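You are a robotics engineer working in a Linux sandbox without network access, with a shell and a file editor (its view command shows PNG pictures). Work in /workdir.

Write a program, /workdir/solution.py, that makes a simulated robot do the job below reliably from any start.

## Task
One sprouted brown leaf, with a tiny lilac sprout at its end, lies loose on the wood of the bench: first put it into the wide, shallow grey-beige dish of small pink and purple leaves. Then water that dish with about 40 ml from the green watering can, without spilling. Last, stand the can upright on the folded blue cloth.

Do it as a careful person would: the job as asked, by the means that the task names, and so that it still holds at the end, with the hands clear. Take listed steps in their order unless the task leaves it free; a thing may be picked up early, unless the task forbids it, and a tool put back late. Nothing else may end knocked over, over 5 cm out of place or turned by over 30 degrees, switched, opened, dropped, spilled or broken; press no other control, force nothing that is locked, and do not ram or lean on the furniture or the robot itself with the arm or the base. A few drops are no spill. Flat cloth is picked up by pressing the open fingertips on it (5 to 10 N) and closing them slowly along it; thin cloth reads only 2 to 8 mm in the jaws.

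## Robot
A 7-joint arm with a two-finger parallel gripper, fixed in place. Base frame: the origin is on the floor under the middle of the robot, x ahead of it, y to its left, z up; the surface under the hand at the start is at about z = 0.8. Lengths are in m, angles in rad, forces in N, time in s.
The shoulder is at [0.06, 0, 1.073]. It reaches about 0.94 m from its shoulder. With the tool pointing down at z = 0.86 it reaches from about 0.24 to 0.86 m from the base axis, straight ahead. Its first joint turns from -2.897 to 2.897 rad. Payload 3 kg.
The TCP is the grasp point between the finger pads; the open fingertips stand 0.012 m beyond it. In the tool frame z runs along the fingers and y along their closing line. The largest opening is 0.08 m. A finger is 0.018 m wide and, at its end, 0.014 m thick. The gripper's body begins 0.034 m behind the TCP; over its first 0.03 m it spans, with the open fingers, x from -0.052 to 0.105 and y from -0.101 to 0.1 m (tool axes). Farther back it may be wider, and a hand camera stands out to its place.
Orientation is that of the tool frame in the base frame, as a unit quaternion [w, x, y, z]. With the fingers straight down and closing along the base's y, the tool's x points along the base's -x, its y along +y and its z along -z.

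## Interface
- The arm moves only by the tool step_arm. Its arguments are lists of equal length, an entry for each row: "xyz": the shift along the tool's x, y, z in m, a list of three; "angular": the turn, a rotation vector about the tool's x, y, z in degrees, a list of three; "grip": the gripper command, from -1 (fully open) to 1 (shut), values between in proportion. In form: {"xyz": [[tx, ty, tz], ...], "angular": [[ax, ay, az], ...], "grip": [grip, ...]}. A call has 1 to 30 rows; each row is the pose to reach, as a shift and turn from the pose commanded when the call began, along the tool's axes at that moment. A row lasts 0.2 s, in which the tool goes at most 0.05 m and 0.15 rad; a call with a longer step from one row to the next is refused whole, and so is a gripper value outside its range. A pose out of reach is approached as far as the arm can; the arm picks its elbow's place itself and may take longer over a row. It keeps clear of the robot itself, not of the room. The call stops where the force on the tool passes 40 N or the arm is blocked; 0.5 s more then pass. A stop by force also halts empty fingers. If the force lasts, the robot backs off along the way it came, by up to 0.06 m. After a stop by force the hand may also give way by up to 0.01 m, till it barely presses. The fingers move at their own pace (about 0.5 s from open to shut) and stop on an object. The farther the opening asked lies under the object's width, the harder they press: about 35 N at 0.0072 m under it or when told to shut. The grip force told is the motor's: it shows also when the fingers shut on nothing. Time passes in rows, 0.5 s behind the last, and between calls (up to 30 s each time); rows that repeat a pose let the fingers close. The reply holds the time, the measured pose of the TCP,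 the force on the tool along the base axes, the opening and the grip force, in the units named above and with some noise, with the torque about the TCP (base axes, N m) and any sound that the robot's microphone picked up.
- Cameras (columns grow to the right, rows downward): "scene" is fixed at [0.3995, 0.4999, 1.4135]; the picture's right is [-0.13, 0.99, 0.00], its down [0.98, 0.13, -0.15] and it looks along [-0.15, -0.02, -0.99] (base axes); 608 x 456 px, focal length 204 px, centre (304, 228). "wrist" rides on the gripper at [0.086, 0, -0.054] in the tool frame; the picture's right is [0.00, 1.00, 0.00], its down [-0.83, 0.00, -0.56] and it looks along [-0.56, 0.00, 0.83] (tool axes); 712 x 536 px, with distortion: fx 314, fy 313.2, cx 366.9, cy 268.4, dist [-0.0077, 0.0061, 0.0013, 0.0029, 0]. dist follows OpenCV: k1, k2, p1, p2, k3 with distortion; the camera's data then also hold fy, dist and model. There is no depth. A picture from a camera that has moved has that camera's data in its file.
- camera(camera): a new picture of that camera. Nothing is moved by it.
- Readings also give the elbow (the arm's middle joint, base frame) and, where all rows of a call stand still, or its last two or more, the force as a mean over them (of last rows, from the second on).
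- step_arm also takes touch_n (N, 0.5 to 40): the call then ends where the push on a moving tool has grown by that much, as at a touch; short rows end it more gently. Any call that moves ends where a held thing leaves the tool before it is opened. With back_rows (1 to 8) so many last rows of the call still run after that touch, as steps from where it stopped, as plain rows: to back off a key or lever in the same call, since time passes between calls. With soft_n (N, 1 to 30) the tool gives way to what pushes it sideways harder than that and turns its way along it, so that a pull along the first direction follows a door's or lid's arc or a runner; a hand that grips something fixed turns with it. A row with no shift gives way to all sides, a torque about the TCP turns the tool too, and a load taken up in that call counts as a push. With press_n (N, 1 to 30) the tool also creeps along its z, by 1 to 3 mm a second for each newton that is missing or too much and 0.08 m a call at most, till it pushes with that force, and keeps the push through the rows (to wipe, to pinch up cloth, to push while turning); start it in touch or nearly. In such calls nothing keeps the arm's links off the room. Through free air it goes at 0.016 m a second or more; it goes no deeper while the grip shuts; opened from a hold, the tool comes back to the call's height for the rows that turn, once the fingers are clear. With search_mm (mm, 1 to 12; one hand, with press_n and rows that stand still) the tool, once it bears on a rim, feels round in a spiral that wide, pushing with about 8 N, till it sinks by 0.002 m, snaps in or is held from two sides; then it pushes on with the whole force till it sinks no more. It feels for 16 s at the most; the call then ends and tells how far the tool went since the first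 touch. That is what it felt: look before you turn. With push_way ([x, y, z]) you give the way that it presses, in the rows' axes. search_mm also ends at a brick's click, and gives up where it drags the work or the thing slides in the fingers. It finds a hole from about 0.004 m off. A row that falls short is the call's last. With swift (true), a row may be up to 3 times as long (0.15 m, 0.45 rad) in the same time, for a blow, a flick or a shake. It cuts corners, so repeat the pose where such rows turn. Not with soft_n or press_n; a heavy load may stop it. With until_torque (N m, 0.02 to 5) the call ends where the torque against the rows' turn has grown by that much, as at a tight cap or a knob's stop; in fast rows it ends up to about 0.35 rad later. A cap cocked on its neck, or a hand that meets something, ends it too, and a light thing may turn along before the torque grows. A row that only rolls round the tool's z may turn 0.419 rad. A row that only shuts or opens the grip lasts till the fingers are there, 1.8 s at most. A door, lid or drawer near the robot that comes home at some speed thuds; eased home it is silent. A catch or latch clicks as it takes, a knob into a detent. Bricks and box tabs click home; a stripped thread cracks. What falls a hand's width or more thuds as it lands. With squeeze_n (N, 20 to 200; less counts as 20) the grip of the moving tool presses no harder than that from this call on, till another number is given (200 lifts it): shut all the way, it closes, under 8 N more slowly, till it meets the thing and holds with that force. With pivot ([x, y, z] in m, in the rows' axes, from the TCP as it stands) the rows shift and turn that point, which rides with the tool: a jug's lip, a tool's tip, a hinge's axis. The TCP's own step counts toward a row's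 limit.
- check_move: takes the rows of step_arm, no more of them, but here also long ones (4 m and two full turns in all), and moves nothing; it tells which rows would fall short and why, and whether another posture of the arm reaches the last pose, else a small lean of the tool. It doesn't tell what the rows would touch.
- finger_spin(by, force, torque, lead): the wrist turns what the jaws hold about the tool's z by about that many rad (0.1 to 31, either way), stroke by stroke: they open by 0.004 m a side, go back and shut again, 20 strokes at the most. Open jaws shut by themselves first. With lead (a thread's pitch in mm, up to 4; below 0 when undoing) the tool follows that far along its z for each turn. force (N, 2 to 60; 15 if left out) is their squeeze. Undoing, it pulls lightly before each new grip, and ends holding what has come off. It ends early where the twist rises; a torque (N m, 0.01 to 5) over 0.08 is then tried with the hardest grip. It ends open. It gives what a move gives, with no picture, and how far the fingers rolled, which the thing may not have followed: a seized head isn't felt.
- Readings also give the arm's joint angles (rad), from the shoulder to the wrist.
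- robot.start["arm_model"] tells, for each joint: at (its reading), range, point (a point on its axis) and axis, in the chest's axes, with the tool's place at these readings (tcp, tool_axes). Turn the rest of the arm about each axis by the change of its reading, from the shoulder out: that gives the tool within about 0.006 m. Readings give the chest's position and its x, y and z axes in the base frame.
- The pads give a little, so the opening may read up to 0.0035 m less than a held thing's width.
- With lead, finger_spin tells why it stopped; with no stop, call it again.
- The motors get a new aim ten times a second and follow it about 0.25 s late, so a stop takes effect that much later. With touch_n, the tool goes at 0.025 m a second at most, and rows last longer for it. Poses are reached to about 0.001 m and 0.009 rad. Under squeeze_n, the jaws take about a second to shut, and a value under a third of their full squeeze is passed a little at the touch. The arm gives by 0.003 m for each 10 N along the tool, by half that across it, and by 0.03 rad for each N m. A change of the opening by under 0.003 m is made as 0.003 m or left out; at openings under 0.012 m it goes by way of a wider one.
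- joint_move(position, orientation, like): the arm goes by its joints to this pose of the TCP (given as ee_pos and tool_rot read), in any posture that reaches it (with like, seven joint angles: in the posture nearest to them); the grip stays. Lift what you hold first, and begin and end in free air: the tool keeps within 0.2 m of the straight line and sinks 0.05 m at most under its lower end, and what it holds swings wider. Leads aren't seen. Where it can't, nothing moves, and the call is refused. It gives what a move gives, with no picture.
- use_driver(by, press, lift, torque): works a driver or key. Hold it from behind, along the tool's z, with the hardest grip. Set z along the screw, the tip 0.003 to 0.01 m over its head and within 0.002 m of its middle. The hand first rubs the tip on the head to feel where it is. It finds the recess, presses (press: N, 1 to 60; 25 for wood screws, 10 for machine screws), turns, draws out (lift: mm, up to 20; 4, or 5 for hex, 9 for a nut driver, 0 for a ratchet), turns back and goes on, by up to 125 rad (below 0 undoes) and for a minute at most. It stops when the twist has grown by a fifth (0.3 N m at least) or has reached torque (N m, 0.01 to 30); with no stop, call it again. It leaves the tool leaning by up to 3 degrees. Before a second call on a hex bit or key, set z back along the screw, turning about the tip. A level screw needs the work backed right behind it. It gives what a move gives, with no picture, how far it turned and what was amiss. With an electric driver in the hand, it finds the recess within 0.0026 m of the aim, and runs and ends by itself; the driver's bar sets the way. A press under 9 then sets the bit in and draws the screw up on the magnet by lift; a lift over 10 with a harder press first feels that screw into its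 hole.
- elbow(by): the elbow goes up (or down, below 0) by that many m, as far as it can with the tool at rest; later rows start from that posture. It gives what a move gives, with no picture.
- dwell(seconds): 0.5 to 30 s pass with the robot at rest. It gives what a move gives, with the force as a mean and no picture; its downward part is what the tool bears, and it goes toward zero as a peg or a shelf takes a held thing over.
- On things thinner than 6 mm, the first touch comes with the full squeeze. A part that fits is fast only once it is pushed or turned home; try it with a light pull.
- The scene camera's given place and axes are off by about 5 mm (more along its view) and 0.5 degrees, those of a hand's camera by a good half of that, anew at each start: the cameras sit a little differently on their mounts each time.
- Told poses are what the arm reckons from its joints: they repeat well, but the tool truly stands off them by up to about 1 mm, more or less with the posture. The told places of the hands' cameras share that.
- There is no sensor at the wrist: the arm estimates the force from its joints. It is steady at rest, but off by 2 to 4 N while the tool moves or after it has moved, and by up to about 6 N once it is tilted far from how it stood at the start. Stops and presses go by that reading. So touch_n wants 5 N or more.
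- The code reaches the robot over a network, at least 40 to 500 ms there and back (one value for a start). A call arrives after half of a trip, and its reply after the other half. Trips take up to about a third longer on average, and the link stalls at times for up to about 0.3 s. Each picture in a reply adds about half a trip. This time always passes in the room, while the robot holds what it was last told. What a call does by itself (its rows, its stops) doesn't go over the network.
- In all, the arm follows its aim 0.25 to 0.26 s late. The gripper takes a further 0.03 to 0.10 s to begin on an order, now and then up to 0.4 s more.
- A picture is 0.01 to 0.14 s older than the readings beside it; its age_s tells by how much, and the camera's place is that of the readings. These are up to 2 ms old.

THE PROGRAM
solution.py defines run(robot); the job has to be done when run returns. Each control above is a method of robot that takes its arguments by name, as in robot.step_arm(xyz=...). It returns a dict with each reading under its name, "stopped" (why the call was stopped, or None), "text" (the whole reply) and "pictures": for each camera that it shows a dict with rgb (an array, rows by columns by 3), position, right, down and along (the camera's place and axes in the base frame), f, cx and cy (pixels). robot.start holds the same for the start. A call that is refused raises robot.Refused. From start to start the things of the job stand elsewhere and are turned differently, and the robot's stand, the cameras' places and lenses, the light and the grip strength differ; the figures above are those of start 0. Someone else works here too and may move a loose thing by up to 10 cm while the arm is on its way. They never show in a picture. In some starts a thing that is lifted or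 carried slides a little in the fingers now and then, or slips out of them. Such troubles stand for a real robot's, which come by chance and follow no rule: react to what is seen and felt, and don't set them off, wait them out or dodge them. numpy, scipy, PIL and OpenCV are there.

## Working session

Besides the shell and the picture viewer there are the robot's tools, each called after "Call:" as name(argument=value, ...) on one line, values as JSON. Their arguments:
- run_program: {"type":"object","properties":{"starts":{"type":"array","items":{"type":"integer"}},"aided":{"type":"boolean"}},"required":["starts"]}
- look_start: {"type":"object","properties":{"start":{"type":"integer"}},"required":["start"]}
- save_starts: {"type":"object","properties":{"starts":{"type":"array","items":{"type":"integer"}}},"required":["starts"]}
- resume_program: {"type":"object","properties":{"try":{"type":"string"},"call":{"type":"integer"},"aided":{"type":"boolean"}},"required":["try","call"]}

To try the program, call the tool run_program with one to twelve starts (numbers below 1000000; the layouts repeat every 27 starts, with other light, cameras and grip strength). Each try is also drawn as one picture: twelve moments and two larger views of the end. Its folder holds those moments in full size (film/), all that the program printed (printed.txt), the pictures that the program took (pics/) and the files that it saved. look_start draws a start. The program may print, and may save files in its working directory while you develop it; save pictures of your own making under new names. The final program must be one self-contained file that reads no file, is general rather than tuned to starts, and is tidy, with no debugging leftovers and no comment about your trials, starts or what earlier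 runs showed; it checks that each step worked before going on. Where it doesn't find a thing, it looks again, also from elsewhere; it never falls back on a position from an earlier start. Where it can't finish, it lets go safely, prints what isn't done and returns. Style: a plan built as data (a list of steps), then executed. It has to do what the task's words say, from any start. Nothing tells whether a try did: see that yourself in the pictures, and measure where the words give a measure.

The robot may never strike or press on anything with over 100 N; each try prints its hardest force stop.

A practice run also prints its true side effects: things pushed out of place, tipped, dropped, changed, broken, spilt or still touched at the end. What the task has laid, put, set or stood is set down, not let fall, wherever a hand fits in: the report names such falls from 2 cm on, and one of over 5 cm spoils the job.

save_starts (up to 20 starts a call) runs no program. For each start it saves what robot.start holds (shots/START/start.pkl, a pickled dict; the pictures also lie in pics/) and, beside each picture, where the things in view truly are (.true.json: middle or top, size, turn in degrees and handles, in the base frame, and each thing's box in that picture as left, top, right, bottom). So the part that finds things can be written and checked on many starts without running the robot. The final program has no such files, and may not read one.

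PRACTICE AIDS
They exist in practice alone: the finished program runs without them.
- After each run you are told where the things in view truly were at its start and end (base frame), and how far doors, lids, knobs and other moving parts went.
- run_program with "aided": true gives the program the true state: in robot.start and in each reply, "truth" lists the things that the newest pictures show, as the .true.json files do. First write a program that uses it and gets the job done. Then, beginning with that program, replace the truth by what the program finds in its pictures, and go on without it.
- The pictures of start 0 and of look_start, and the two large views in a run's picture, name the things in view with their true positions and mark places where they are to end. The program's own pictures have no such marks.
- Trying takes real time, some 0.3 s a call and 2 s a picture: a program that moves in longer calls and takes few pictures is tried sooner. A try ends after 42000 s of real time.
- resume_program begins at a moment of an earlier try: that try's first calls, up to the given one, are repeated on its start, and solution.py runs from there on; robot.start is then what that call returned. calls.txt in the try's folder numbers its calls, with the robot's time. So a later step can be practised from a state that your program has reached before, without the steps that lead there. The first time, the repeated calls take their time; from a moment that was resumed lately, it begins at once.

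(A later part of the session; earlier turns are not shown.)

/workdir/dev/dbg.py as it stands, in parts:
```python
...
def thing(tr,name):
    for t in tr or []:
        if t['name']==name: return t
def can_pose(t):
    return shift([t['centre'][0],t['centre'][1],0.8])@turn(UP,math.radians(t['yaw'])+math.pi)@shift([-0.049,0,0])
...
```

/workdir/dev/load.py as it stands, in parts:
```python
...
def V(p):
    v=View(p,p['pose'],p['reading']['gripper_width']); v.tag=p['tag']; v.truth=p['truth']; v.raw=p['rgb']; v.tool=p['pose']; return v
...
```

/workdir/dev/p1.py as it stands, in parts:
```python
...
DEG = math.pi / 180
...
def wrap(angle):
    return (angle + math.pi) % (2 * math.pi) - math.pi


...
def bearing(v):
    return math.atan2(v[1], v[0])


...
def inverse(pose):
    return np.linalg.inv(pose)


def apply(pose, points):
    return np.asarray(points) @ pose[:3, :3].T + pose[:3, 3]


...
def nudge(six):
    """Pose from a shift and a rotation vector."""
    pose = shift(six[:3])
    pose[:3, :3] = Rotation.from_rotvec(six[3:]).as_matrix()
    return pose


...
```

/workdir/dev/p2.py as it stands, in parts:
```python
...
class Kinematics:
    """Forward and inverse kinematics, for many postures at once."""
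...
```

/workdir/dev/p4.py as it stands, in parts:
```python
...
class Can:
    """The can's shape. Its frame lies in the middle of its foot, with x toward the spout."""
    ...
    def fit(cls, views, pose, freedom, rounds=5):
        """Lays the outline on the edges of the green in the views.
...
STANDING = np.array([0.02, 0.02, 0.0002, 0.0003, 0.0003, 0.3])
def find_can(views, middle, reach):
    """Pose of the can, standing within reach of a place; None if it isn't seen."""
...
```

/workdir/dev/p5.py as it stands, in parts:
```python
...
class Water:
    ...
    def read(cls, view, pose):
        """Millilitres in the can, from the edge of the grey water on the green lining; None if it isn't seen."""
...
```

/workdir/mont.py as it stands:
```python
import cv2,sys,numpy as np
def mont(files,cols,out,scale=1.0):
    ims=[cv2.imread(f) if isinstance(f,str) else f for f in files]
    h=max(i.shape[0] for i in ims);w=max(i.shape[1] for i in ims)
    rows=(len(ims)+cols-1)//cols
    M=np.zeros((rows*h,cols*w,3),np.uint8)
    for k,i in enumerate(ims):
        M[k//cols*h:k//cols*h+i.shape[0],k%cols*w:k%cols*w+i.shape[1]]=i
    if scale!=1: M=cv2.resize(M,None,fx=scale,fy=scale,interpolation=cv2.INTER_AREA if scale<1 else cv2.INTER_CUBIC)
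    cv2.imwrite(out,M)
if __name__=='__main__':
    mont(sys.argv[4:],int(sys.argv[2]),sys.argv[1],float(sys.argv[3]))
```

```bash
cd /workdir && cat dev/held.py dev/t2.py dev/dbg.py dev/load.py dev/e5.py
```

```text
PAR=np.array([39.5,26.3,0,0,65.3,43.4,2,0,0,120],float)  # mouth a b, shoulder da db, water a b, floor z, mouth x, shoulder dz
GRIP=np.array([-0.041,0,0.177])
RING=circle(1,120)
def water_ring(P,level,par):
    pts=RING*[par[4],par[5],0]/1000
    pts[:,2]=(level-apply(P,pts)[:,2])/P[2,2]
    dry=np.maximum(par[6]/1000-pts[:,2],0)
    g=P[2,:2]; pts[:,:2]-=np.outer(dry*P[2,2],g/(g@g+1e-9)); pts[:,2]+=dry
    n=np.where(dry[:,None]>0,np.r_[g,0],RING/[par[4],par[5],1]); n/=np.linalg.norm(n,axis=1,keepdims=True)
    return pts,n
def mouth_ring(par): return RING*[par[0],par[1],0]/1000+[par[7]/1000,0,par[9]/1000]
SH=body_rings(resampled(1000*Can.BODY[11:18],24,False),120)
def model(P,level,par,far):
    w,n=water_ring(P,level,par)
    return np.vstack([mouth_ring(par),SH[far,np.arange(120)]+RING*[par[2],par[3],0]/1000+par[8]/1000*UP,w]),np.vstack([RING,RING,n])
def measure(view,P,level,par,reach):
    rings=Can.PARTS[1][8:]
    handle=grown(view.cover(apply(P,np.concatenate([rings[:-1],rings[1:]],1))),4)
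    far=np.linalg.norm(view.project(apply(P,SH))-view.project(apply(P,[0,0,0.085])),axis=2).argmax(0)
    pts,nrm=model(P,level,par,far)
    px=view.project(apply(P,pts)); n=view.project(apply(P,pts+0.001*nrm))-px; n/=np.linalg.norm(n,axis=1,keepdims=True)
    inm=~grown(~view.cover([apply(P,pts[:120])]),4); inw=~grown(~view.cover([apply(P,pts[240:])]),3)
    use=np.r_[pick(inw,px[:120])>0.5,(RING[:,0]>-0.2)&(abs(pts[120:240,1])>0.02),pick(inm,px[240:])>0.5]&(pick(handle,px)<0.5)
    ts=np.arange(-reach-1.5,reach+1.51,0.25); L=px[:,None]+ts[:,None]*n[:,None]
    kind=np.arange(360)//120
    prof=np.vstack([pick(view.rgb@w,l) for w,l in zip(([1,-2,1],[-1,1,0],[1,-1.3,1]),np.split(L,3))])
    fall=np.nan_to_num(prof[:,:-12]-prof[:,12:]); best=fall.max(1)
    w=np.maximum(fall-0.5*best[:,None],0)*(abs(np.arange(fall.shape[1])-fall.argmax(1)[:,None])<12)+1e-9
    goal=px+(w@ts[6:-6]/w.sum(1))[:,None]*n
    return far,goal,n,use&(best>5),use
FREE=np.array([0.003,0.003,0.003,0.05,0.1,0.03])
def at(pose,s): return pose@shift(GRIP)@nudge(s[:6]*FREE)@shift(-GRIP)
def miss(view,P,level,par,M):
    far,goal,n,ok,_=M
    return ((view.project(apply(P,model(P,level,par,far)[0]))-goal)*n).sum(1)[ok]
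def vol(P,level,par):
    z=np.linspace(par[6]/1000,0.1,100); a=np.interp(z,Can.BODY[:,0],Can.BODY[:,1]-0.0675)+par[4]/1000; b=np.interp(z,Can.BODY[:,0],Can.BODY[:,2]-0.0455)+par[5]/1000
    cut=np.clip((level-P[2,3]-z*P[2,2])/np.maximum(np.hypot(a*P[2,0],b*P[2,1]),1e-3),-1,1)
    return 1e6*np.trapezoid(a*b*(math.pi/2+np.arcsin(cut)+cut*np.sqrt(1-cut*cut)),z)
def lvl(P,V,par):
    from scipy.optimize import brentq
    return brentq(lambda h:vol(P,h,par)-V,P[2,3]-0.1,P[2,3]+0.1)
def joint(view,pose,V,par,reaches=(12,6,3,3)):
    s=np.zeros(7); d0=lvl(pose,V,par)-pose[2,3]
    un=lambda s:(at(pose,s),at(pose,s)[2,3]+d0+0.02*s[6])
    for reach in reaches:
        M=measure(view,*un(s),par,reach)
        s=least_squares(lambda s:np.r_[miss(view,*un(s),par,M),s],s,loss='cauchy',f_scale=max(reach/4,0.75),max_nfev=10).x
    return *un(s),M
def true_pose(p,G):
    t=thing(p['truth'],'watering can'); N=p['pose']@inverse(G)
    c=apply(inverse(N),t['centre']);h=apply(inverse(N),t['handles'][0]); v=h-c
    pitch=math.atan2(v[0],v[2])-math.atan2(-0.062,0.085)
    return N@shift(h)@turn(Y_AXIS,pitch)@shift([0.013,0,-0.179])
exec(open('dev/load.py').read()); exec(open('dev/held.py').read())
np.set_printoptions(precision=1,suppress=True,linewidth=220)
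import os
if os.path.exists('dev/par.npy'): PAR=np.load('dev/par.npy')
OUT=[]
for f in sorted(glob.glob('runs/00[89]_start*/rec.pkl')):
    d=pickle.load(open(f,'rb')); G=d['G']; rows={}; Vv=330; E=np.eye(4)
    for k,p in enumerate(d['pics']):
        if p['tag'][0] not in 'tb': continue
        first=p['tag'] not in rows; rows.setdefault(p['tag'],[])
        if first and d['pics'][min(k+1,len(d['pics'])-1)]['tag']==p['tag']: continue
        v=V(p); T=true_pose(p,G)
        P,level,M=joint(v,T@E,Vv,PAR); Vv=float(np.clip(vol(P,level,PAR),40,500)); E=inverse(T)@P
        m=miss(v,P,level,PAR,M); tl=lambda P:np.degrees(np.arcsin(-P[2,0]))
        rows[p['tag']].append((Vv,tl(P),tl(P)-tl(T),np.median(abs(m))))
        v.rgb=v.clear=v.greener=v.bluer=v.lighter=v.raw=v.truth=None
        OUT.append(dict(run=f,tag=p['tag'],pose=v.pose,focal=v.focal,centre=v.centre,lens=v.lens,P=P,level=level,M=M,T=T,V=Vv,k=k,clock=p['reading']['clock'],F=p['reading'].get('mean force')))
    R=np.array(sum(rows.values(),[]))
    print(f[14:16],'dtilt %.1f+-%.1f res %.2f'%(R[:,2].mean(),R[:,2].std(),R[:,3].mean()),' '.join('%s:%s'%(k,'/'.join('%.0f'%x[0] for x in (r if len(r)>3 else r[-1:]))) for k,r in rows.items() if k not in('t10','t15','t22','t25','t27','t29','b22','b15','b10','b20')))
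pickle.dump(OUT,open('dev/meas.pkl','wb'))

import pickle
REC={'pics':[],'log':[]}
def thing(tr,name):
    for t in tr or []:
        if t['name']==name: return t
def can_pose(t):
    return shift([t['centre'][0],t['centre'][1],0.8])@turn(UP,math.radians(t['yaw'])+math.pi)@shift([-0.049,0,0])
def pic(A,tag='',cam='wrist'):
    res=A.robot.camera(camera=cam); p=dict(res['pictures'][cam]); p['truth']=res.get('truth'); p['tag']=tag
    p['pose']=A.pose; p['aim']=A.aim; p['reading']=dict(A.reading); REC['pics'].append(p); return p
def save(): pickle.dump(REC,open('rec.pkl','wb'))
def goto(A,T):
    q,m=A.model.solve([T])
    if m[0]<0: print('NOREACH',m); return False
    ok=A.follow(A.swing(q,T))
    if not ok: print('SHORT',A.reading['text'])
    return ok
CAM=shift([0.086,0,-0.054])@axes([-0.56,0,0.83],-X_AXIS)
def look_pose(target,dist,az,el):
    a=heading(az)*math.cos(el)-UP*math.sin(el)
    return shift(np.asarray(target)-a*dist)@axes(a,heading(az)*math.sin(el)+UP*math.cos(el))@inverse(CAM)
def weigh(A,sec=1.0,tag=''):
    F=A.rest(sec); r=A.reading; REC['log'].append((tag,dict(r)))
    print(tag,'t',r['clock'],'F',r['mean force'],'M',r['moment'],'w',r['gripper_width'],r['gripper_force']);return F
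import glob,sys,time
for f in sorted(glob.glob('dev/p[0-9].py')): exec(compile(open(f).read(),f,'exec'))
exec(open('dev/dbg.py').read())
sys.path.insert(0,'.')
from mont import mont
def V(p):
    v=View(p,p['pose'],p['reading']['gripper_width']); v.tag=p['tag']; v.truth=p['truth']; v.raw=p['rgb']; v.tool=p['pose']; return v
DS=[0,1,2,3,4,5,6,7,8,9,11,12]
def ds(s): return pickle.load(open(f'runs/007_start{s}/rec.pkl','rb'))
def u8(x,lo,hi): return cv2.cvtColor(np.clip((np.nan_to_num(x)-lo)/(hi-lo)*255,0,255).astype('u1'),cv2.COLOR_GRAY2BGR)
def arc(S,a,b,long=False,count=24):
    pa,pb=a[:3,3]-S*[1,1,0],b[:3,3]-S*[1,1,0]
    az=np.linspace(bearing(pa),bearing(pb),count+1); r=np.linspace(np.hypot(*pa[:2]),np.hypot(*pb[:2]),count+1); z=np.linspace(pa[2],pb[2],count+1)
    f=lambda P,p: (bearing(P[:3,0])-bearing(p)-45*DEG)%(2*math.pi)+45*DEG
    ph=np.linspace(f(a,pa),f(b,pb),count+1)
    return [shift(S*[1,1,0]+heading(u)*v+UP*w)@turn(UP,u+x) for u,v,w,x in zip(az,r,z,ph)][1:]
def run(robot):
    A=Arm(robot); S=A.model.shoulder; seen={t['name']:t for t in robot.start['truth']}
    A0=A.aim; goto(A,shift(S*[1,1,0]+heading(0.7 if 'leaf dish' in seen and seen['leaf dish']['centre'][1]>0.6 else -0.2)*0.4+UP*1.2)@axes(-UP,-heading(0.4)))
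    for c in ('scene','wrist'): seen.update({t['name']:t for t in pic(A,'s',c)['truth']})
    can=seen['watering can']; dish=seen['leaf dish']
    C=can_pose(can); D=np.array(dish['centre'])
    G=shift([-0.041,0,0.177])@turn(Y_AXIS,-15*DEG)@axes(-UP,X_AXIS)@shift([0,0,0.002])
    goto(A,C@G@shift([0,0,-0.07])); p=pic(A,'pre')
    C=can_pose(thing(p['truth'],'watering can'))
    A.move([C@G],speed=0.06); pic(A,'at'); 0
    A.jaws(0); p=pic(A,'shut')
    L=shift([0,0,0.08])@C
    A.move([L@G],speed=0.06); p=pic(A,'lift')
    az=bearing(D-S)
    def at(t):
        tip=D-heading(az)*0.04; tip[2]=max(0.91,1.04-0.13*t/27)
        return shift(tip)@turn(UP,az)@turn(Y_AXIS,t*DEG)@shift(-Can.TIP)
    tool=lambda t: at(t)@G
    M=shift(-heading(bearing(L[:3,3]-S))*(np.hypot(*(L[:3,3]-S)[:2])-0.55))@L
    N=shift(-heading(az)*0.05)@at(0)
    A.move([p@G for p in [M]+arc(S,M,N)+[at(0)]],speed=0.15,spin=0.5)
    A.rest(1); pic(A,'t0')
    for t in (10,20,24,26,28):
        A.move(line(A.aim,tool(t)),speed=0.1,spin=0.2); A.rest(0.5); p=pic(A,'t%d'%t)
    out=0
    for t in np.arange(29,44,1.0):
        A.send([tool(t)]); F=[];T=[]
        for i in range(3 if out==0 else 6):
            pic(A,'t%d'%t); F.append(A.rest(1.0)[2]); T.append(A.reading['clock']); REC['log'].append((t,dict(A.reading)))
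        pic(A,'t%d'%t)
        if out or F[-1]-F[0]>0.06: out+=1
        if out>2: break
    for t in (30,28,24,0):
        A.move(line(A.aim,tool(t)),speed=0.1,spin=0.2); A.rest(0.5); pic(A,'b%d'%t)
    REC['G']=G
    save()
```

```bash
cd /workdir && cat dev/p5.py; cat dev/reach2.py; cat dev/t1.py; ls runs; cat shots/0/pics/000_scene.true.json | head -c 2500
```

```text
# -------------------------------------------------------------------- the water

class Water:
    """The water in the can: how much lies under a level, and where its edge is seen."""

    WALL = 0.002
    INSIDE = resampled(1000 * (Can.BODY - [0, WALL, WALL]), 126, smooth=False)[2:]

    @classmethod
    def volume(cls, pose, level):
        """Millilitres in a can in this pose, filled to this height in the room."""
        z, a, b = cls.INSIDE.T
        slope = np.maximum(np.hypot(a * pose[2, 0], b * pose[2, 1]), 1e-3)
        cut = np.clip((level - pose[2, 3] - z * pose[2, 2]) / slope, -1, 1)
        areas = a * b * (math.pi / 2 + np.arcsin(cut) + cut * np.sqrt(1 - cut * cut))
        return 1e6 * np.trapezoid(areas, z)

    @classmethod
    def kept(cls, pose):
        """Millilitres that a can in this pose holds without running over its spout."""
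        return cls.volume(pose, apply(pose, Can.TIP)[2])

    @classmethod
    def lining(cls, view, pose):
        """Picture of the heights of the inner wall and floor seen through the mouth; NaN elsewhere."""
        z, a, b = cls.INSIDE[-1]
        mouth = view.cover([apply(pose, circle(1, 48) * [a - 0.002, b - 0.002, 0] + z * UP)])
        rings = Can.PARTS[1][8:]
        handle = view.cover(apply(pose, np.concatenate([rings[:-1], rings[1:]], 1)))
        rows, columns = np.nonzero(mouth & view.clear & ~grown(handle, 3))
        heights = np.full(view.size, np.nan)
        if len(rows):
            eye = apply(inverse(pose), view.pose[:3, 3])
            rays = view.rays(np.column_stack([columns, rows])) @ pose[:3, :3]
            p, d = eye[:2] / cls.INSIDE[20, 1:], rays[:, :2] / cls.INSIDE[20, 1:]
            square, half = (d * d).sum(1), d @ p
            wall = (np.sqrt(np.maximum(half * half - square * (p @ p - 1), 0)) - half) / square
            floor = (cls.INSIDE[0, 0] - eye[2]) / rays[:, 2]
            heights[rows, columns] = apply(pose, eye + rays * np.minimum(wall, floor)[:, None])[:, 2]
        return heights

    @classmethod
    def read(cls, view, pose):
        """Millilitres in the can, from the edge of the grey water on the green lining; None if it isn't seen."""
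        heights = cls.lining(view, pose)
        steep = np.hypot(*np.gradient(heights))
        seen = np.isfinite(steep)
        if seen.sum() < 300:
            return None
        z, steep, grey = heights[seen], steep[seen], view.rgb[seen] @ [1.0, -1.6, 1.0]
        order = np.argsort(z)
        level = z[order[np.cumsum(grey[order] - grey.mean()).argmax()]]

        def step(level, near):
            wet = 0.5 + 0.5 * np.tanh((level - z[near]) / (1.5 * steep[near]))
            colours = np.polyfit(wet, grey[near], 1)
            return np.polyval(colours, wet) - grey[near], colours[0]

        for _ in range(2):
            near = abs(z - level) < 6 * steep
            if min((z[near] < level).sum(), (z[near] > level).sum()) < 20:
                return None
            level = minimize_scalar(lambda h: np.sum(step(h, near)[0] ** 2), method="bounded",
                                    bounds=(level - 0.003, level + 0.003), options={"xatol": 1e-5}).x
        misses, contrast = step(level, near)
        return cls.volume(pose, level) if contrast > 2 * misses.std() else None


exec(open('dev/load.py').read())
import json
def G(p,l,flip=False,pt=(-0.041,0,0.177)):
    return shift(pt)@turn(Y_AXIS,-p*DEG)@turn(X_AXIS,l*DEG)@axes(-UP,X_AXIS if flip else -X_AXIS)
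def solve2(K,P):
    P=np.array(P); q=K.guess(P); best=None
    for d in (0,-1,1):
        q0=q.copy(); q0[:,6]=np.clip(q0[:,6]+d*2*np.pi,K.low[6],K.high[6])
        qq,m=K.solve(P,q0)
        best=m if best is None else np.maximum(best,m)
    return best
for s in range(27):
    st=pickle.load(open(f'shots/{s}/start.pkl','rb')); K=Kinematics(st)
    tr=json.load(open(f'shots/{s}/pics/000_scene.true.json'))['things']+json.load(open(f'shots/{s}/pics/000_wrist.true.json'))['things']
    C=can_pose(thing(tr,'watering can')); D=np.array(thing(tr,'leaf dish')['centre'])
    out=C[:3,3]-K.shoulder; phi=np.degrees(wrap(bearing(C[:3,0])-bearing(out)))
    az=bearing(D-K.shoulder); tip=D-heading(az)*0.04; tip[2]=0.91
    P=shift(tip)@turn(UP,az)@turn(Y_AXIS,37*DEG)@shift(-Can.TIP)
    ps=(-10,0,5,10,15,20,25,30,40)
    g=np.array([G(p,0,True) for p in ps])
    m=np.minimum(solve2(K,C@g),solve2(K,C@g@shift([0,0,-0.05]))); m2=solve2(K,P@g)
    o=''.join('#' if a>0.12 and b>0.12 else 'c' if a>0.12 else 'p' if b>0.12 else '.' for a,b in zip(m,m2))
    c=[(p,l,f) for p in range(-50,51,10) for l in range(-40,41,5) for f in (0,1)]
    g=np.array([G(p,l,f,(-0.010,0,0.181)) for p,l,f in c])
    m=np.minimum(solve2(K,C@g),solve2(K,C@g@shift([0,0,-0.05])))
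    ok=sorted([(abs(l)+0.1*abs(p),p,l,f) for (p,l,f),a in zip(c,m) if a>0.1])
    print(s,'r %.2f phi %4.0f'%(np.linalg.norm(out[:2]),phi),o,'transfer',ok[0][1:] if ok else None)
exec(open('dev/load.py').read())
np.set_printoptions(precision=1,suppress=True)
for s in DS:
    d=ds(s); vs=[V(p) for p in d['pics']]; S=d['seen']; sv=[v for v in vs if v.tag=='survey']
    C=can_pose(S['watering can']); o=[str(s)]
    def ce(P): return 'None' if P is None else '%s %.1f'%((P[:2,3]-C[:2,3])*1000,wrap(bearing(P[:3,0])-bearing(C[:3,0]))/DEG)
    t=time.time(); o.append('can '+ce(find_can(sv,[0.06,0],1.0))+' %.1fs'%(time.time()-t)); o.append(ce(find_can([v for v in vs if v.tag=='can'],C[:3,3]+0.03,0.15)))
    D=np.array(S['leaf dish']['centre'])
    def de(P,D): return 'None' if P is None else str((P-D)[:2]*1000)
    o.append('dish '+de(find_dish(sv,[0.06,0],1.0),D)); o.append(de(find_dish([v for v in vs if v.tag=='dish'],D,0.15),D))
    o.append('cloth '+de(find_cloth(sv),np.array(S['folded cleaning cloth']['centre'])))
    t=S['sprouted brown leaf']; F=shift(t['centre'])@turn(UP,t['yaw']*DEG); o.append('\n   leaf')
    for v in vs:
        if v.tag in('survey','leaf'):
            P=find_leaf(v)
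            if P is None: o.append('-')
            else: Q=inverse(F)@P; o.append('%s%4.0f'%(Q[:2,3]*1000,bearing(Q[:3,0])/DEG))
    print(' | '.join(o))
003_start10
004_start10
005_start3
006_start23
007_start0
007_start1
007_start11
007_start12
007_start2
007_start3
007_start4
007_start5
007_start6
007_start7
007_start8
007_start9
008_start10
008_start23
008_start3
009_start11
009_start13
009_start16
009_start17
009_start18
009_start19
009_start25
009_start26
009_start5
009_start6
{"time_s": 0.0, "things": [{"name": "sprouted brown leaf", "centre": [0.327, 0.531, 0.809], "size": [0.048, 0.045, 0.021], "yaw": -132.0, "tilt": 42, "foot_top_z": [0.779, 0.838], "box": [313, 229, 324, 247]}, {"name": "leaf dish", "centre": [0.294, 0.825, 0.819], "size": [0.259, 0.259, 0.039], "yaw": 0.0, "tilt": 0, "foot_top_z": [0.8, 0.839], "box": [379, 195, 471, 286]}, {"name": "watering can", "centre": [0.625, 0.67, 0.894], "size": [0.284, 0.092, 0.187], "yaw": -3.0, "tilt": 0, "foot_top_z": [0.8, 0.987], "handles": [[0.687, 0.667, 0.979]], "box": [336, 312, 388, 456]}, {"name": "folded cleaning cloth", "centre": [0.159, 0.361, 0.81], "size": [0.161, 0.168, 0.02], "yaw": -155.0, "tilt": 0, "foot_top_z": [0.799, 0.821], "box": [240, 148, 303, 208]}, {"name": "callused leaf", "centre": [0.039, 0.567, 0.809], "size": [0.035, 0.032, 0.007], "yaw": 0.0, "tilt": 0, "foot_top_z": [0.805, 0.812], "box": [336, 146, 347, 155]}, {"name": "callused leaf", "centre": [0.047, 0.596, 0.81], "size": [0.048, 0.025, 0.01], "yaw": 0.0, "tilt": 0, "foot_top_z": [0.805, 0.815], "box": [346, 146, 354, 159]}, {"name": "callused leaf", "centre": [0.034, 0.624, 0.808], "size": [0.043, 0.036, 0.006], "yaw": 0.0, "tilt": 0, "foot_top_z": [0.805, 0.811], "box": [354, 144, 365, 157]}, {"name": "wide clay saucer", "centre":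 [0.01, 0.595, 0.811], "size": [0.176, 0.176, 0.022], "yaw": 0.0, "tilt": 0, "foot_top_z": [0.8, 0.822], "box": [324, 120, 379, 167]}, {"name": "callused leaf", "centre": [-0.011, 0.566, 0.809], "size": [0.03, 0.051, 0.008], "yaw": 0.0, "tilt": 0, "foot_top_z": [0.805, 0.813], "box": [335, 131, 350, 141]}, {"name": "sprouted pink leaf", "centre": [0.246, 0.754, 0.824], "size": [0.022, 0.03, 0.013], "yaw": 0.0, "tilt": 0, "foot_top_z": [0.817, 0.83], "box": [393, 216, 404, 224]}, {"name": "sprouted long green leaf", "centre": [0.024, 0.772, 0.874], "size": [0.037, 0.044, 0.013], "yaw": 0.0, "tilt": 0, "foot_top_z": [0.868, 0.881], "box": [411, 137, 426, 147]}, {"name": "bare long green leaf", "centre": [0.048, 0.785, 0.873], "size": [0.039, 0.031, 0.01], "yaw": 0.0, "tilt": 0, "foot_top_z": [0.868, 0.878], "box": [418, 144, 427, 155]}, {"name": "sprouted yellowed leaf", "centre": [0.001, 0.768, 0.874], "size": [0.028, 0.06, 0.012], "yaw": 0.0, "tilt": 0, "foot_top_z": [0.868, 0.88], "box": [407, 131, 427, 138]}, {"name": "sprouted shrivelled leaf", "centre": [0.277, 0.758, 0.823], "size": [0.032, 0.065, 0.011], "yaw": 0.0, "tilt": 0, "foot_top_z": [0.817, 0.829],
```

View /workdir/start0/pics/000_scene.png

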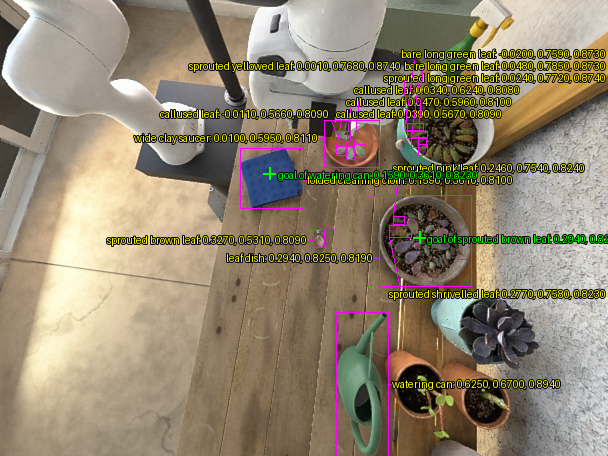

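View /workdir/start0/pics/000_wrist.png

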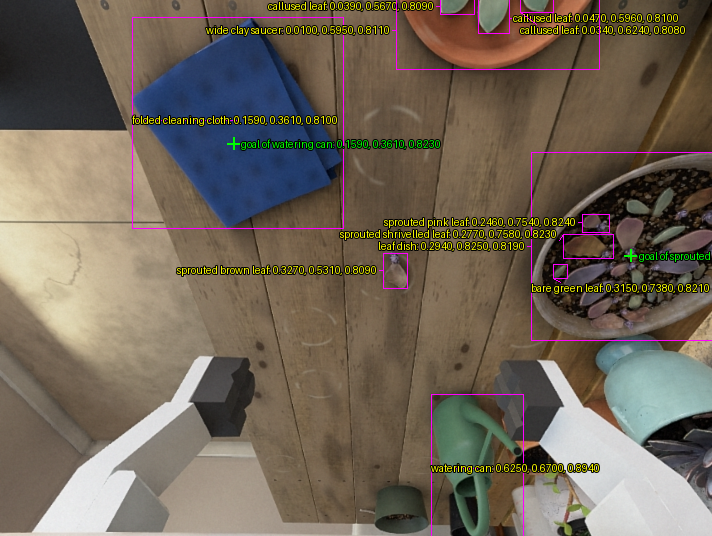

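```bash
cd /workdir && cat > dev/lay.py <<'E'
exec(open('dev/load.py').read())
import json
for s in range(27):
    st=pickle.load(open(f'shots/{s}/start.pkl','rb')); K=Kinematics(st); S=K.shoulder
    tr=json.load(open(f'shots/{s}/pics/000_scene.true.json'))['things']+json.load(open(f'shots/{s}/pics/000_wrist.true.json'))['things']
    def pol(p): v=np.array(p)-S; return '%.2f@%4.0f'%(np.hypot(*v[:2]),bearing(v)/DEG)
    C=can_pose(thing(tr,'watering can')); o=[f'{s:2d}','S z %.3f'%S[2],'can',pol(C[:3,3]),'phi %4.0f'%(wrap(bearing(C[:3,0])-bearing(C[:3,3]-S))/DEG)]
    for n in ('sprouted brown leaf','leaf dish','folded cleaning cloth'):
        t=thing(tr,n); o+=[n.split()[-1],pol(t['centre']) if t else '   ---   ']
    o+=['tcp',pol(st['ee_pos']),'%.2f'%st['ee_pos'][2]]
    print(' '.join(o))
print(K.low,K.high)
E
python3 dev/lay.py; python3 - <<'E'
import sys; sys.path.insert(0,'/workdir')
from mont import mont
import cv2,glob
print(open('/workdir/mont.py').read())
E
```

```text
 0 S z 1.073 can 0.91@  47 phi  130 leaf 0.59@  63 dish 0.86@  74 cloth 0.37@  75 tcp 0.51@  77 1.10
 1 S z 1.073 can 0.71@  47 phi   22 leaf 0.55@  72 dish 0.84@  81 cloth 0.37@  72 tcp 0.50@  84 1.08
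 2 S z 1.073 can 0.76@  46 phi  149 leaf 0.60@  66 dish 0.86@  74 cloth 0.60@  31 tcp 0.49@ 100 1.13
 3 S z 1.073 can 0.73@  57 phi  -96 leaf 0.55@  72 dish 0.84@  81 cloth 0.46@  45 tcp 0.48@  73 1.12
 4 S z 1.073 can 0.72@  44 phi   58 leaf 0.56@  67 dish 0.85@  77 cloth 0.45@  53 tcp 0.42@ 100 1.15
 5 S z 1.073 can 0.81@  41 phi  -20 leaf 0.61@  62 dish 0.86@  74 cloth 0.47@  47 tcp 0.45@  45 1.15
 6 S z 1.073 can 0.74@  40 phi   77 leaf 0.57@  72 dish 0.85@  77 cloth 0.38@  63 tcp 0.44@  51 1.08
 7 S z 1.073 can 0.81@  52 phi  -79 leaf 0.55@  81 dish 0.83@  84 cloth 0.40@  54 tcp 0.47@  98 1.15
 8 S z 1.073 can 0.84@  42 phi  -91 leaf 0.61@  69 dish 0.89@  78 cloth 0.61@  51 tcp 0.53@  69 1.16
 9 S z 1.073 can 0.88@  46 phi  -76 leaf 0.57@  68 dish 0.85@  77 cloth 0.45@  54 tcp 0.52@  65 1.15
10 S z 1.073 can 0.71@  46 phi  113 leaf 0.57@  64 dish 0.85@  77 cloth 0.34@  67 tcp 0.44@ 107 1.17
11 S z 1.073 can 0.58@ -26 phi  120 leaf 0.45@  25 dish 0.74@  16 cloth 0.43@  56 tcp 0.43@ -33 1.09
12 S z 1.073 can 0.80@  42 phi  162 leaf 0.60@  62 dish 0.86@  74 cloth 0.38@  66 tcp 0.49@  47 1.07
13 S z 1.073 can 0.77@  43 phi  -43 leaf 0.58@  63 dish 0.86@  74 cloth 0.34@  72 tcp 0.50@ 103 1.07
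14 S z 1.073 can 0.81@  50 phi  -71 leaf 0.58@  66 dish 0.86@  74 cloth 0.60@  35 tcp 0.40@  97 1.08
15 S z 1.073 can 0.72@  59 phi -154 leaf 0.57@  71 dish 0.84@  81 cloth 0.36@  70 tcp 0.45@  55 1.09
16 S z 1.073 can 0.76@  51 phi  -90 leaf 0.57@  70 dish 0.85@  77 cloth 0.34@  82 tcp 0.39@  75 1.12
17 S z 1.073 can 0.78@  47 phi  -15 leaf 0.56@  65 dish 0.85@  77 cloth 0.51@  43 tcp 0.50@ 104 1.14
18 S z 1.073 can 0.72@  42 phi   74 leaf 0.56@  64 dish 0.86@  74 cloth 0.42@  51 tcp 0.43@  21 1.16
19 S z 1.073 can 0.79@  51 phi  -56 leaf    ---    dish 0.85@  77 cloth 0.45@  48 tcp 0.43@  18 1.16
20 S z 1.073 can 0.53@ -19 phi  -76 leaf 0.46@  25 dish 0.74@  16 cloth 0.38@  48 tcp 0.38@  -9 1.10
21 S z 1.073 can 0.87@  42 phi  116 leaf 0.63@  71 dish 0.89@  78 cloth 0.39@  78 tcp 0.39@  24 1.13
22 S z 1.073 can 0.80@  59 phi  -77 leaf 0.60@  74 dish 0.89@  81 cloth 0.58@  48 tcp 0.54@  85 1.12
23 S z 1.073 can 0.68@  46 phi    2 leaf 0.55@  65 dish 0.85@  77 cloth 0.38@  59 tcp 0.44@  48 1.08
24 S z 1.073 can 0.90@ -58 phi  129 leaf 0.54@ -35 dish 0.77@ -22 cloth 0.34@ -52 tcp 0.38@ -13 1.15
25 S z 1.073 can 0.76@  43 phi  -68 leaf 0.53@  71 dish 0.84@  81 cloth 0.39@  55 tcp 0.50@ 103 1.17
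26 S z 1.073 can 0.67@  57 phi  -55 leaf 0.57@  71 dish 0.84@  81 cloth 0.32@  81 tcp 0.50@ 110 1.12
[-2.86234 -1.72788 -2.86234  0.5     -2.86234  0.1     -3.64774] [2.86234 1.72788 2.86234 3.03687 2.86234 3.12414 2.07694]
import cv2,sys,numpy as np
def mont(files,cols,out,scale=1.0):
    ims=[cv2.imread(f) if isinstance(f,str) else f for f in files]
    h=max(i.shape[0] for i in ims);w=max(i.shape[1] for i in ims)
    rows=(len(ims)+cols-1)//cols
    M=np.zeros((rows*h,cols*w,3),np.uint8)
    for k,i in enumerate(ims):
        M[k//cols*h:k//cols*h+i.shape[0],k%cols*w:k%cols*w+i.shape[1]]=i
    if scale!=1: M=cv2.resize(M,None,fx=scale,fy=scale,interpolation=cv2.INTER_AREA if scale<1 else cv2.INTER_CUBIC)
    cv2.imwrite(out,M)
if __name__=='__main__':
    mont(sys.argv[4:],int(sys.argv[2]),sys.argv[1],float(sys.argv[3]))
```

```bash
cd /workdir && python3 mont.py v/lay.png 4 0.75 $(for s in 0 1 2 7 8 9 11 12 15 20 21 24; do echo shots/$s/pics/000_scene.png; done); ls runs/009_start26 runs/009_start26/film; cat runs/009_start16/printed.txt; tail -5 runs/009_start16/calls.txt | cut -c1-400
```

```text
runs/009_start26:
calls.txt
film
film.png
pics
printed.txt
rec.pkl
solution.py

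runs/009_start26/film:
00_0s.png
01_12s.png
02_33s.png
03_46s.png
04_64s.png
05_76s.png
06_95s.png
07_107s.png
08_126s.png
09_142s.png
10_167s.png
11_178s.png
Traceback (most recent call last):
  File "solution.py", line 641, in run
    A.move([L@G],speed=0.06); p=pic(A,'lift')
    ~~~~~~^^^^^^^^^^^^^^^^^^
  File "solution.py", line 229, in move
    raise Trouble(f"the arm stopped short ({self.reading['stopped'] or 'out of reach'})")
<run_path>.Trouble: the arm stopped short (stopped in row 8: the held thing left the tool; the commanded pose is now the measured one)
6 10.9 s step_arm
7 11.0 s camera
8 12.7 s step_arm
9 12.7 s camera
10 15.0 s step_arm
```

View /workdir/v/lay.png

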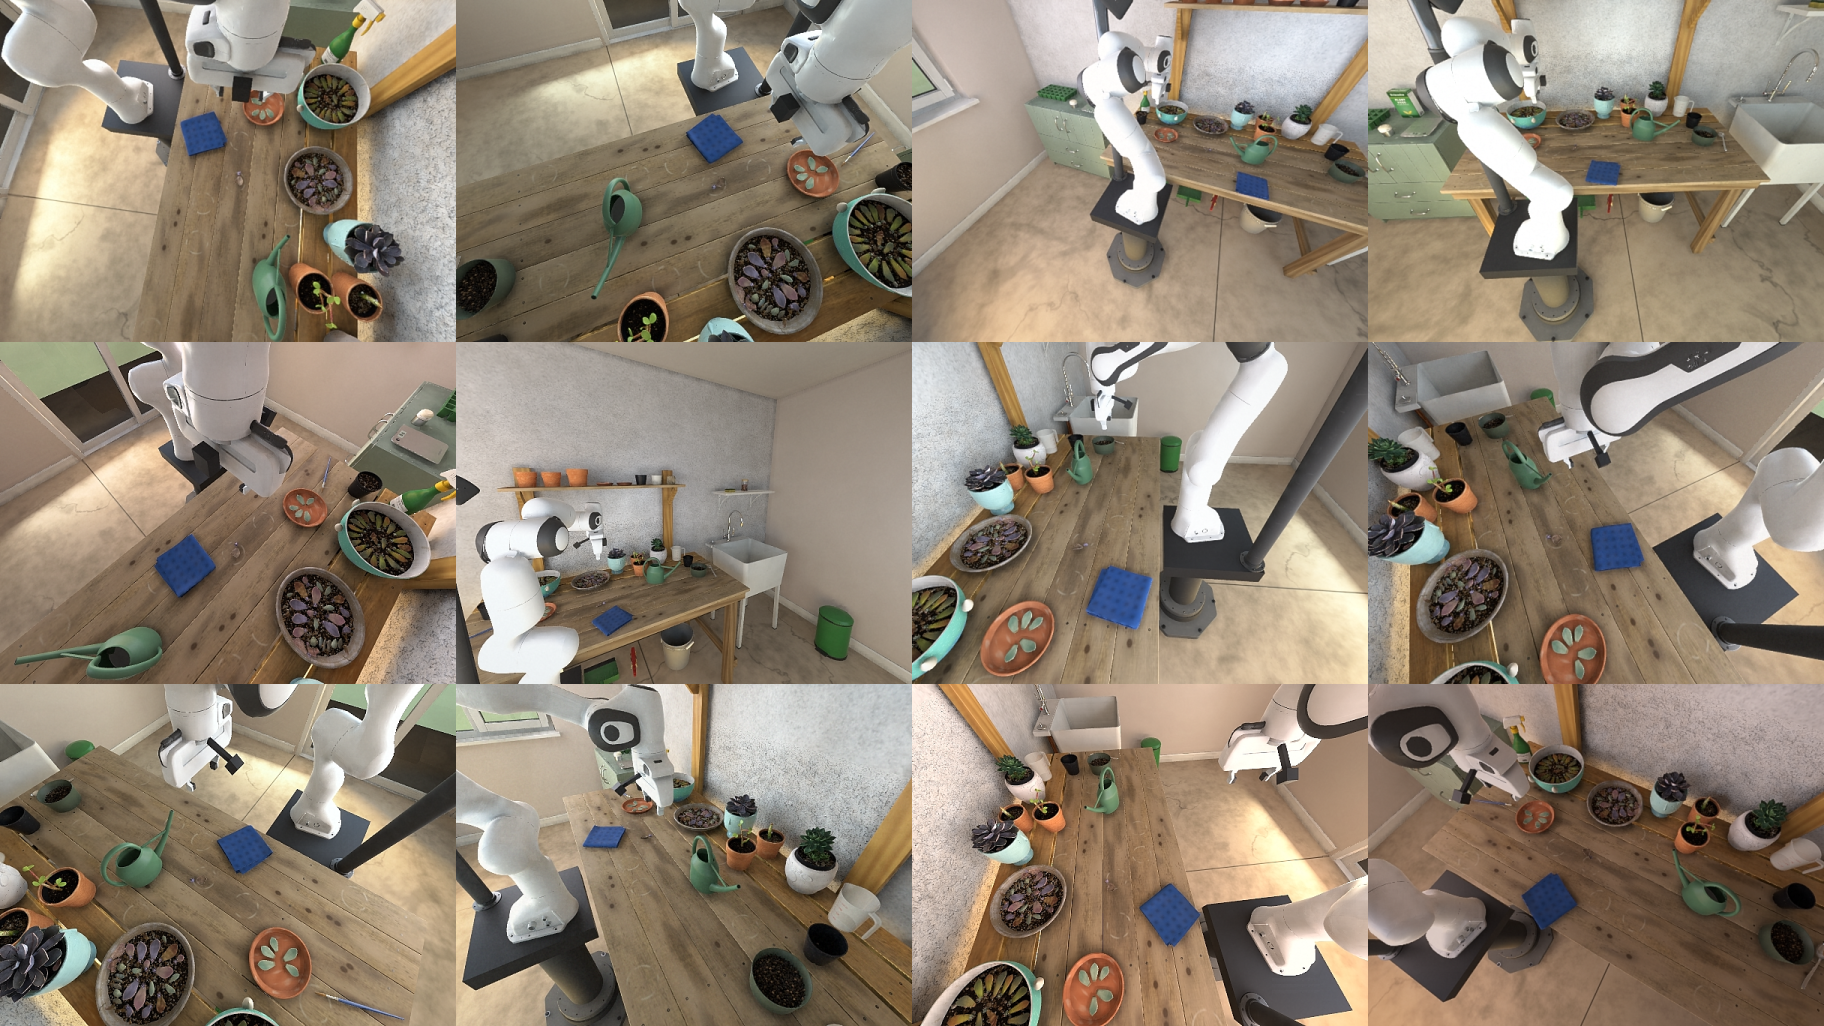

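```bash
cd /workdir && ls dev; tail -32 runs/007_start0/solution.py; python3 dev/reach2.py
```

```text
base.py
cal.py
dbg.py
e1.py
e2.py
e3.py
e4.py
e5.py
geo.py
held.py
lay.py
load.py
meas.pkl
ov.py
p1.py
p2.py
p3.py
p4.py
p5.py
par.npy
reach.py
reach2.py
t1.py
t2.py
    ok=A.follow(A.swing(q,T))
    if not ok: print('SHORT',A.reading['text'])
    return ok
CAM=shift([0.086,0,-0.054])@axes([-0.56,0,0.83],-X_AXIS)
def look_pose(target,dist,az,el):
    a=heading(az)*math.cos(el)-UP*math.sin(el)
    return shift(np.asarray(target)-a*dist)@axes(a,heading(az)*math.sin(el)+UP*math.cos(el))@inverse(CAM)
def weigh(A,sec=1.0,tag=''):
    F=A.rest(sec); r=A.reading; REC['log'].append((tag,dict(r)))
    print(tag,'t',r['clock'],'F',r['mean force'],'M',r['moment'],'w',r['gripper_width'],r['gripper_force']);return F
def run(robot):
    A=Arm(robot); S=A.model.shoulder; seen={}
    def note(p):
        for t in p['truth']: seen[t['name']]=t
    for t in robot.start['truth']: seen[t['name']]=t
    a0=bearing(A.pose[:3,3]-S)/DEG
    azs=[80,45,10] if thing(robot.start['truth'],'leaf dish')['centre'][1]>0.6 else [45,10,-25,-60]
    if abs(a0-azs[0])>abs(a0-azs[-1]): azs=azs[::-1]
    for a in azs:
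        T=shift(S*[1,1,0]+heading(a*DEG)*0.386+UP*1.216)@axes(-UP,-heading(a*DEG))
        goto(A,T); note(pic(A,'survey'))
    L=np.array(seen['sprouted brown leaf']['centre']); D=np.array(seen['leaf dish']['centre']); C=can_pose(seen['watering can'])
    az=bearing(L-S)
    goto(A,look_pose(L,0.30,az,75*DEG)); pic(A,'leaf')
    goto(A,look_pose(L,0.31,az+0.7,60*DEG)); pic(A,'leaf')
    az=bearing(D-S)
    goto(A,look_pose(D,0.38,az,55*DEG)); pic(A,'dish')
    c=apply(C,[0.03,0,0.1]); az=bearing(c-S); far=np.linalg.norm((c-S)[:2])>0.75
    for daz in (0.6,-0.6):
        goto(A,look_pose(c,0.36 if not far else 0.4,az+daz,(55 if not far else 42)*DEG)); pic(A,'can')
    REC['start']=robot.start; REC['seen']=seen
    save()
0 r 0.91 phi  130 ..ppppppp transfer (-50, -15, 0)
1 r 0.71 phi   22 cppppppp# transfer (0, 0, 0)
2 r 0.76 phi  149 c.ppppppp transfer (0, 0, 0)
3 r 0.73 phi  -96 c######## transfer (0, 0, 0)
4 r 0.72 phi   58 .pp###### transfer (0, 0, 0)
5 r 0.81 phi  -20 .c####### transfer (10, 0, 0)
6 r 0.74 phi   77 c######## transfer (0, 0, 0)
7 r 0.81 phi  -79 .pppppppp transfer (50, 0, 0)
8 r 0.84 phi  -91 ....ppppp transfer (0, 15, 0)
9 r 0.88 phi  -76 .pppppppp transfer (20, 20, 0)
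10 r 0.71 phi  113 c######pp transfer (0, 0, 0)
11 r 0.58 phi  120 ######### transfer (0, 0, 0)
12 r 0.80 phi  162 ..ppppppp transfer (-10, 0, 0)
13 r 0.77 phi  -43 cc####### transfer (0, 0, 0)
14 r 0.81 phi  -71 ..pp##### transfer (20, 0, 0)
15 r 0.72 phi -154 c##pppppp transfer (0, 0, 1)
16 r 0.76 phi  -90 c######## transfer (0, 0, 0)
17 r 0.78 phi  -15 .#######p transfer (0, 0, 0)
18 r 0.72 phi   74 cc####### transfer (0, 0, 0)
19 r 0.79 phi  -56 .######## transfer (0, 0, 0)
20 r 0.53 phi  -76 ######### transfer (0, 0, 0)
21 r 0.87 phi  116 ....ppppp transfer (-50, -5, 0)
22 r 0.80 phi  -77 ...c##### transfer (20, 0, 0)
23 r 0.68 phi    2 c######pp transfer (0, 0, 0)
24 r 0.90 phi  129 ppppppppp transfer (-50, -15, 0)
25 r 0.76 phi  -68 c######## transfer (0, 0, 0)
26 r 0.67 phi  -55 c######## transfer (0, 0, 0)
```

```bash
cd /workdir && cat > dev/t3.py <<'E'
exec(open('dev/load.py').read())
np.set_printoptions(precision=1,suppress=True)
ims=[]
for f in sorted(glob.glob('runs/00[89]_start*/rec.pkl')):
    d=pickle.load(open(f,'rb')); o=[f[14:16]]
    for p in d['pics']:
        if p['tag'] in('pre','at'):
            v=V(p); C=can_pose(thing(p['truth'],'watering can'))
            ce=lambda P: 'None' if P is None else '%s %.1f'%(apply(inverse(C),P[:3,3])[:2]*1000,wrap(bearing(P[:3,0])-bearing(C[:3,0]))/DEG)
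            t=time.time(); P=find_can([v],C[:3,3]+0.02,0.15); Q,sh=Can.fit([v],C@nudge([0.005,0.004,0,0,0,0.03]),STANDING)
            o.append('%s %s | %s %.2f'%(p['tag'],ce(P),ce(Q),sh))
            if len(ims)<6: ims.append(p['rgb'][...,::-1])
    print('  '.join(o))
mont(ims,3,'v/a.png',0.7)
E
python3 dev/t3.py; python3 dev/t2.py
```

```text
10  pre [ 4.7 -0.2] -0.8 | [ 4.7 -0.5] -0.6 0.57  at None | [4.2 0.3] -0.8 0.52
23  pre [ 2.  -0.6] 0.0 | [ 2.1 -0.7] 0.0 0.65  at None | [ 1.8 -1. ] -0.1 0.55
3/  pre [-3.8  0.1] 0.1 | [-3.8  0.2] 0.1 0.80  at None | [-2.4  0.9] -0.2 0.60
11  pre [-0.8 -2.2] 0.2 | [-0.6 -2. ] 0.1 0.76  at None | [-0.7 -2.1] -0.0 0.78
13  pre [-0.3 -0.7] 0.3 | [-0.1 -0.7] 0.1 0.73  at None | [-0.2 -1.3] 0.6 0.65
17  pre [-1.   1.5] 0.4 | [-1.   1.5] 0.4 0.75  at [-1.7  1.4] 178.8 | [-1.1  1.4] 0.4 0.67
18  pre None | [1.5 3. ] 0.9 0.56  at None | [1.5 1.7] 1.0 0.40
19  pre [-1.6 -4. ] 0.4 | [-1.6 -4. ] 0.4 0.78  at None | [-1.4 -3.8] 0.3 0.71
25  pre [1.3 0.2] -0.7 | [ 0.9 -0.4] -0.2 0.72  at None | [ 1.7 -0.1] -0.3 0.61
26  pre [-4.8  1. ] -0.5 | [-4.2  1.2] -0.6 0.64  at [-5.7  0.8] -0.5 | [-4.8  0.9] -0.6 0.72
5/  pre [-0.7  0.7] -0.2 | [-0.8  0.8] -0.3 0.76  at [-0.9  0.9] -0.1 | [-0.9  0.9] -0.1 0.73
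6/  pre [1.9 2. ] -0.7 | [1.9 2.2] -0.7 0.62  at [1.8 1.1] -0.2 | [1.9 1. ] -0.0 0.45
10 dtilt -0.4+-0.2 res 0.14 t0:320 t20:327 t24:324 t26:328 t28:330 t30:328 t31:328 t32:319 t33:297 t34:284/273/266/262/261/263/264/263 t35:251/244/237/236/237/237/236/236 b24:239 b0:
23 dtilt -0.4+-0.3 res 0.14 t0:290 t20:292 t24:296 t26:297 t28:296 t30:298 t31:299 t32:293 t33:297 t34:295 t35:281 t36:274/267/261/257/259/257/258/257 t37:246/241/235/231/231/232/232/231 b24:237 b0:
3/ dtilt 0.1+-0.2 res 0.18 t0:242 t20:243 t24:250 t26:248 t28:249 t30:247 t31:247 t32:248 t33:249 t34:249 t35:249 t36:246 t37:221 t38:207/199/193/187/187/187/187/187 t39:177/168/164/163/163/163/163/163 b24:157 b0:
11 dtilt -0.1+-0.3 res 0.17 t0:274 t20:268 t24:269 t26:269 t28:271 t30:270 t31:270 t32:271 t33:273 t34:271/272/272/272/272/271 t35:273/273/273/273/272/273 b30:269 b28:269 b24:270 b0:
13 dtilt 0.1+-0.2 res 0.13 t0:253 t20:259 t24:262 t26:260 t28:260 t30:231 t31:216/207/205/206/205/205 t32:196/189/188/188/189/189 b30:188 b28:188 b24:188 b0:
17 dtilt -0.1+-0.3 res 0.11 t0:329 t20:244 t24:240 t26:224 t28:201 t30:125/112/105/99/95/95 t31:86/80/77/77/77/77 b30:77 b28:77 b24:76 b0:
18 dtilt 0.3+-0.3 res 0.16 t0:299 t20:306 t24:306 t26:309 t28:299 t30:253/246/239/231/225/223 t31:217/209/203/200/200/200 b30:198 b28:199 b24:198 b0:
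19 dtilt 0.0+-0.3 res 0.13 t0:311 t20:316 t24:318 t26:319 t28:323 t30:323 t31:323/324/323/324/324/324 t32:324/325/325/326/324/325 b30:323 b28:323 b24:318 b0:
25 dtilt -0.2+-0.2 res 0.16 t0:276 t20:280 t24:280 t26:283 t28:283 t30:286 t31:286 t32:286 t33:287 t34:286 t35:285 t36:258 t37:244/235/229/222/219/219 t38:209/201/194/189/189/189 b30:187 b28:187 b24:196 b0:
26 dtilt 0.1+-0.3 res 0.17 t0:323 t20:336 t24:336 t26:335 t28:332 t30:335 t31:328 t32:326 t33:329 t34:328 t35:325 t36:327 t37:324 t38:300 t39:295/289/282/282/283/283 t40:268/259/251/245/245/245 b30:243 b28:239 b24:236 b0:
5/ dtilt -0.0+-0.2 res 0.16 t0:255 t20:258 t24:258 t26:259 t28:261 t30:262 t31:255 t32:256 t33:257 t34:253 t35:255 t36:245 t37:223 t38:213/207/201/200/200/200 t39:192/185/180/178/178/178 b30:177 b28:177 b24:176 b0:
6/ dtilt 0.1+-0.3 res 0.13 t0:286 t20:289 t24:290 t26:290 t28:291 t30:293 t31:288 t32:289 t33:267 t34:251/240/232/225/225/226 t35:217/210/208/209/208/209 b30:209 b28:210 b24:217 b0:
```

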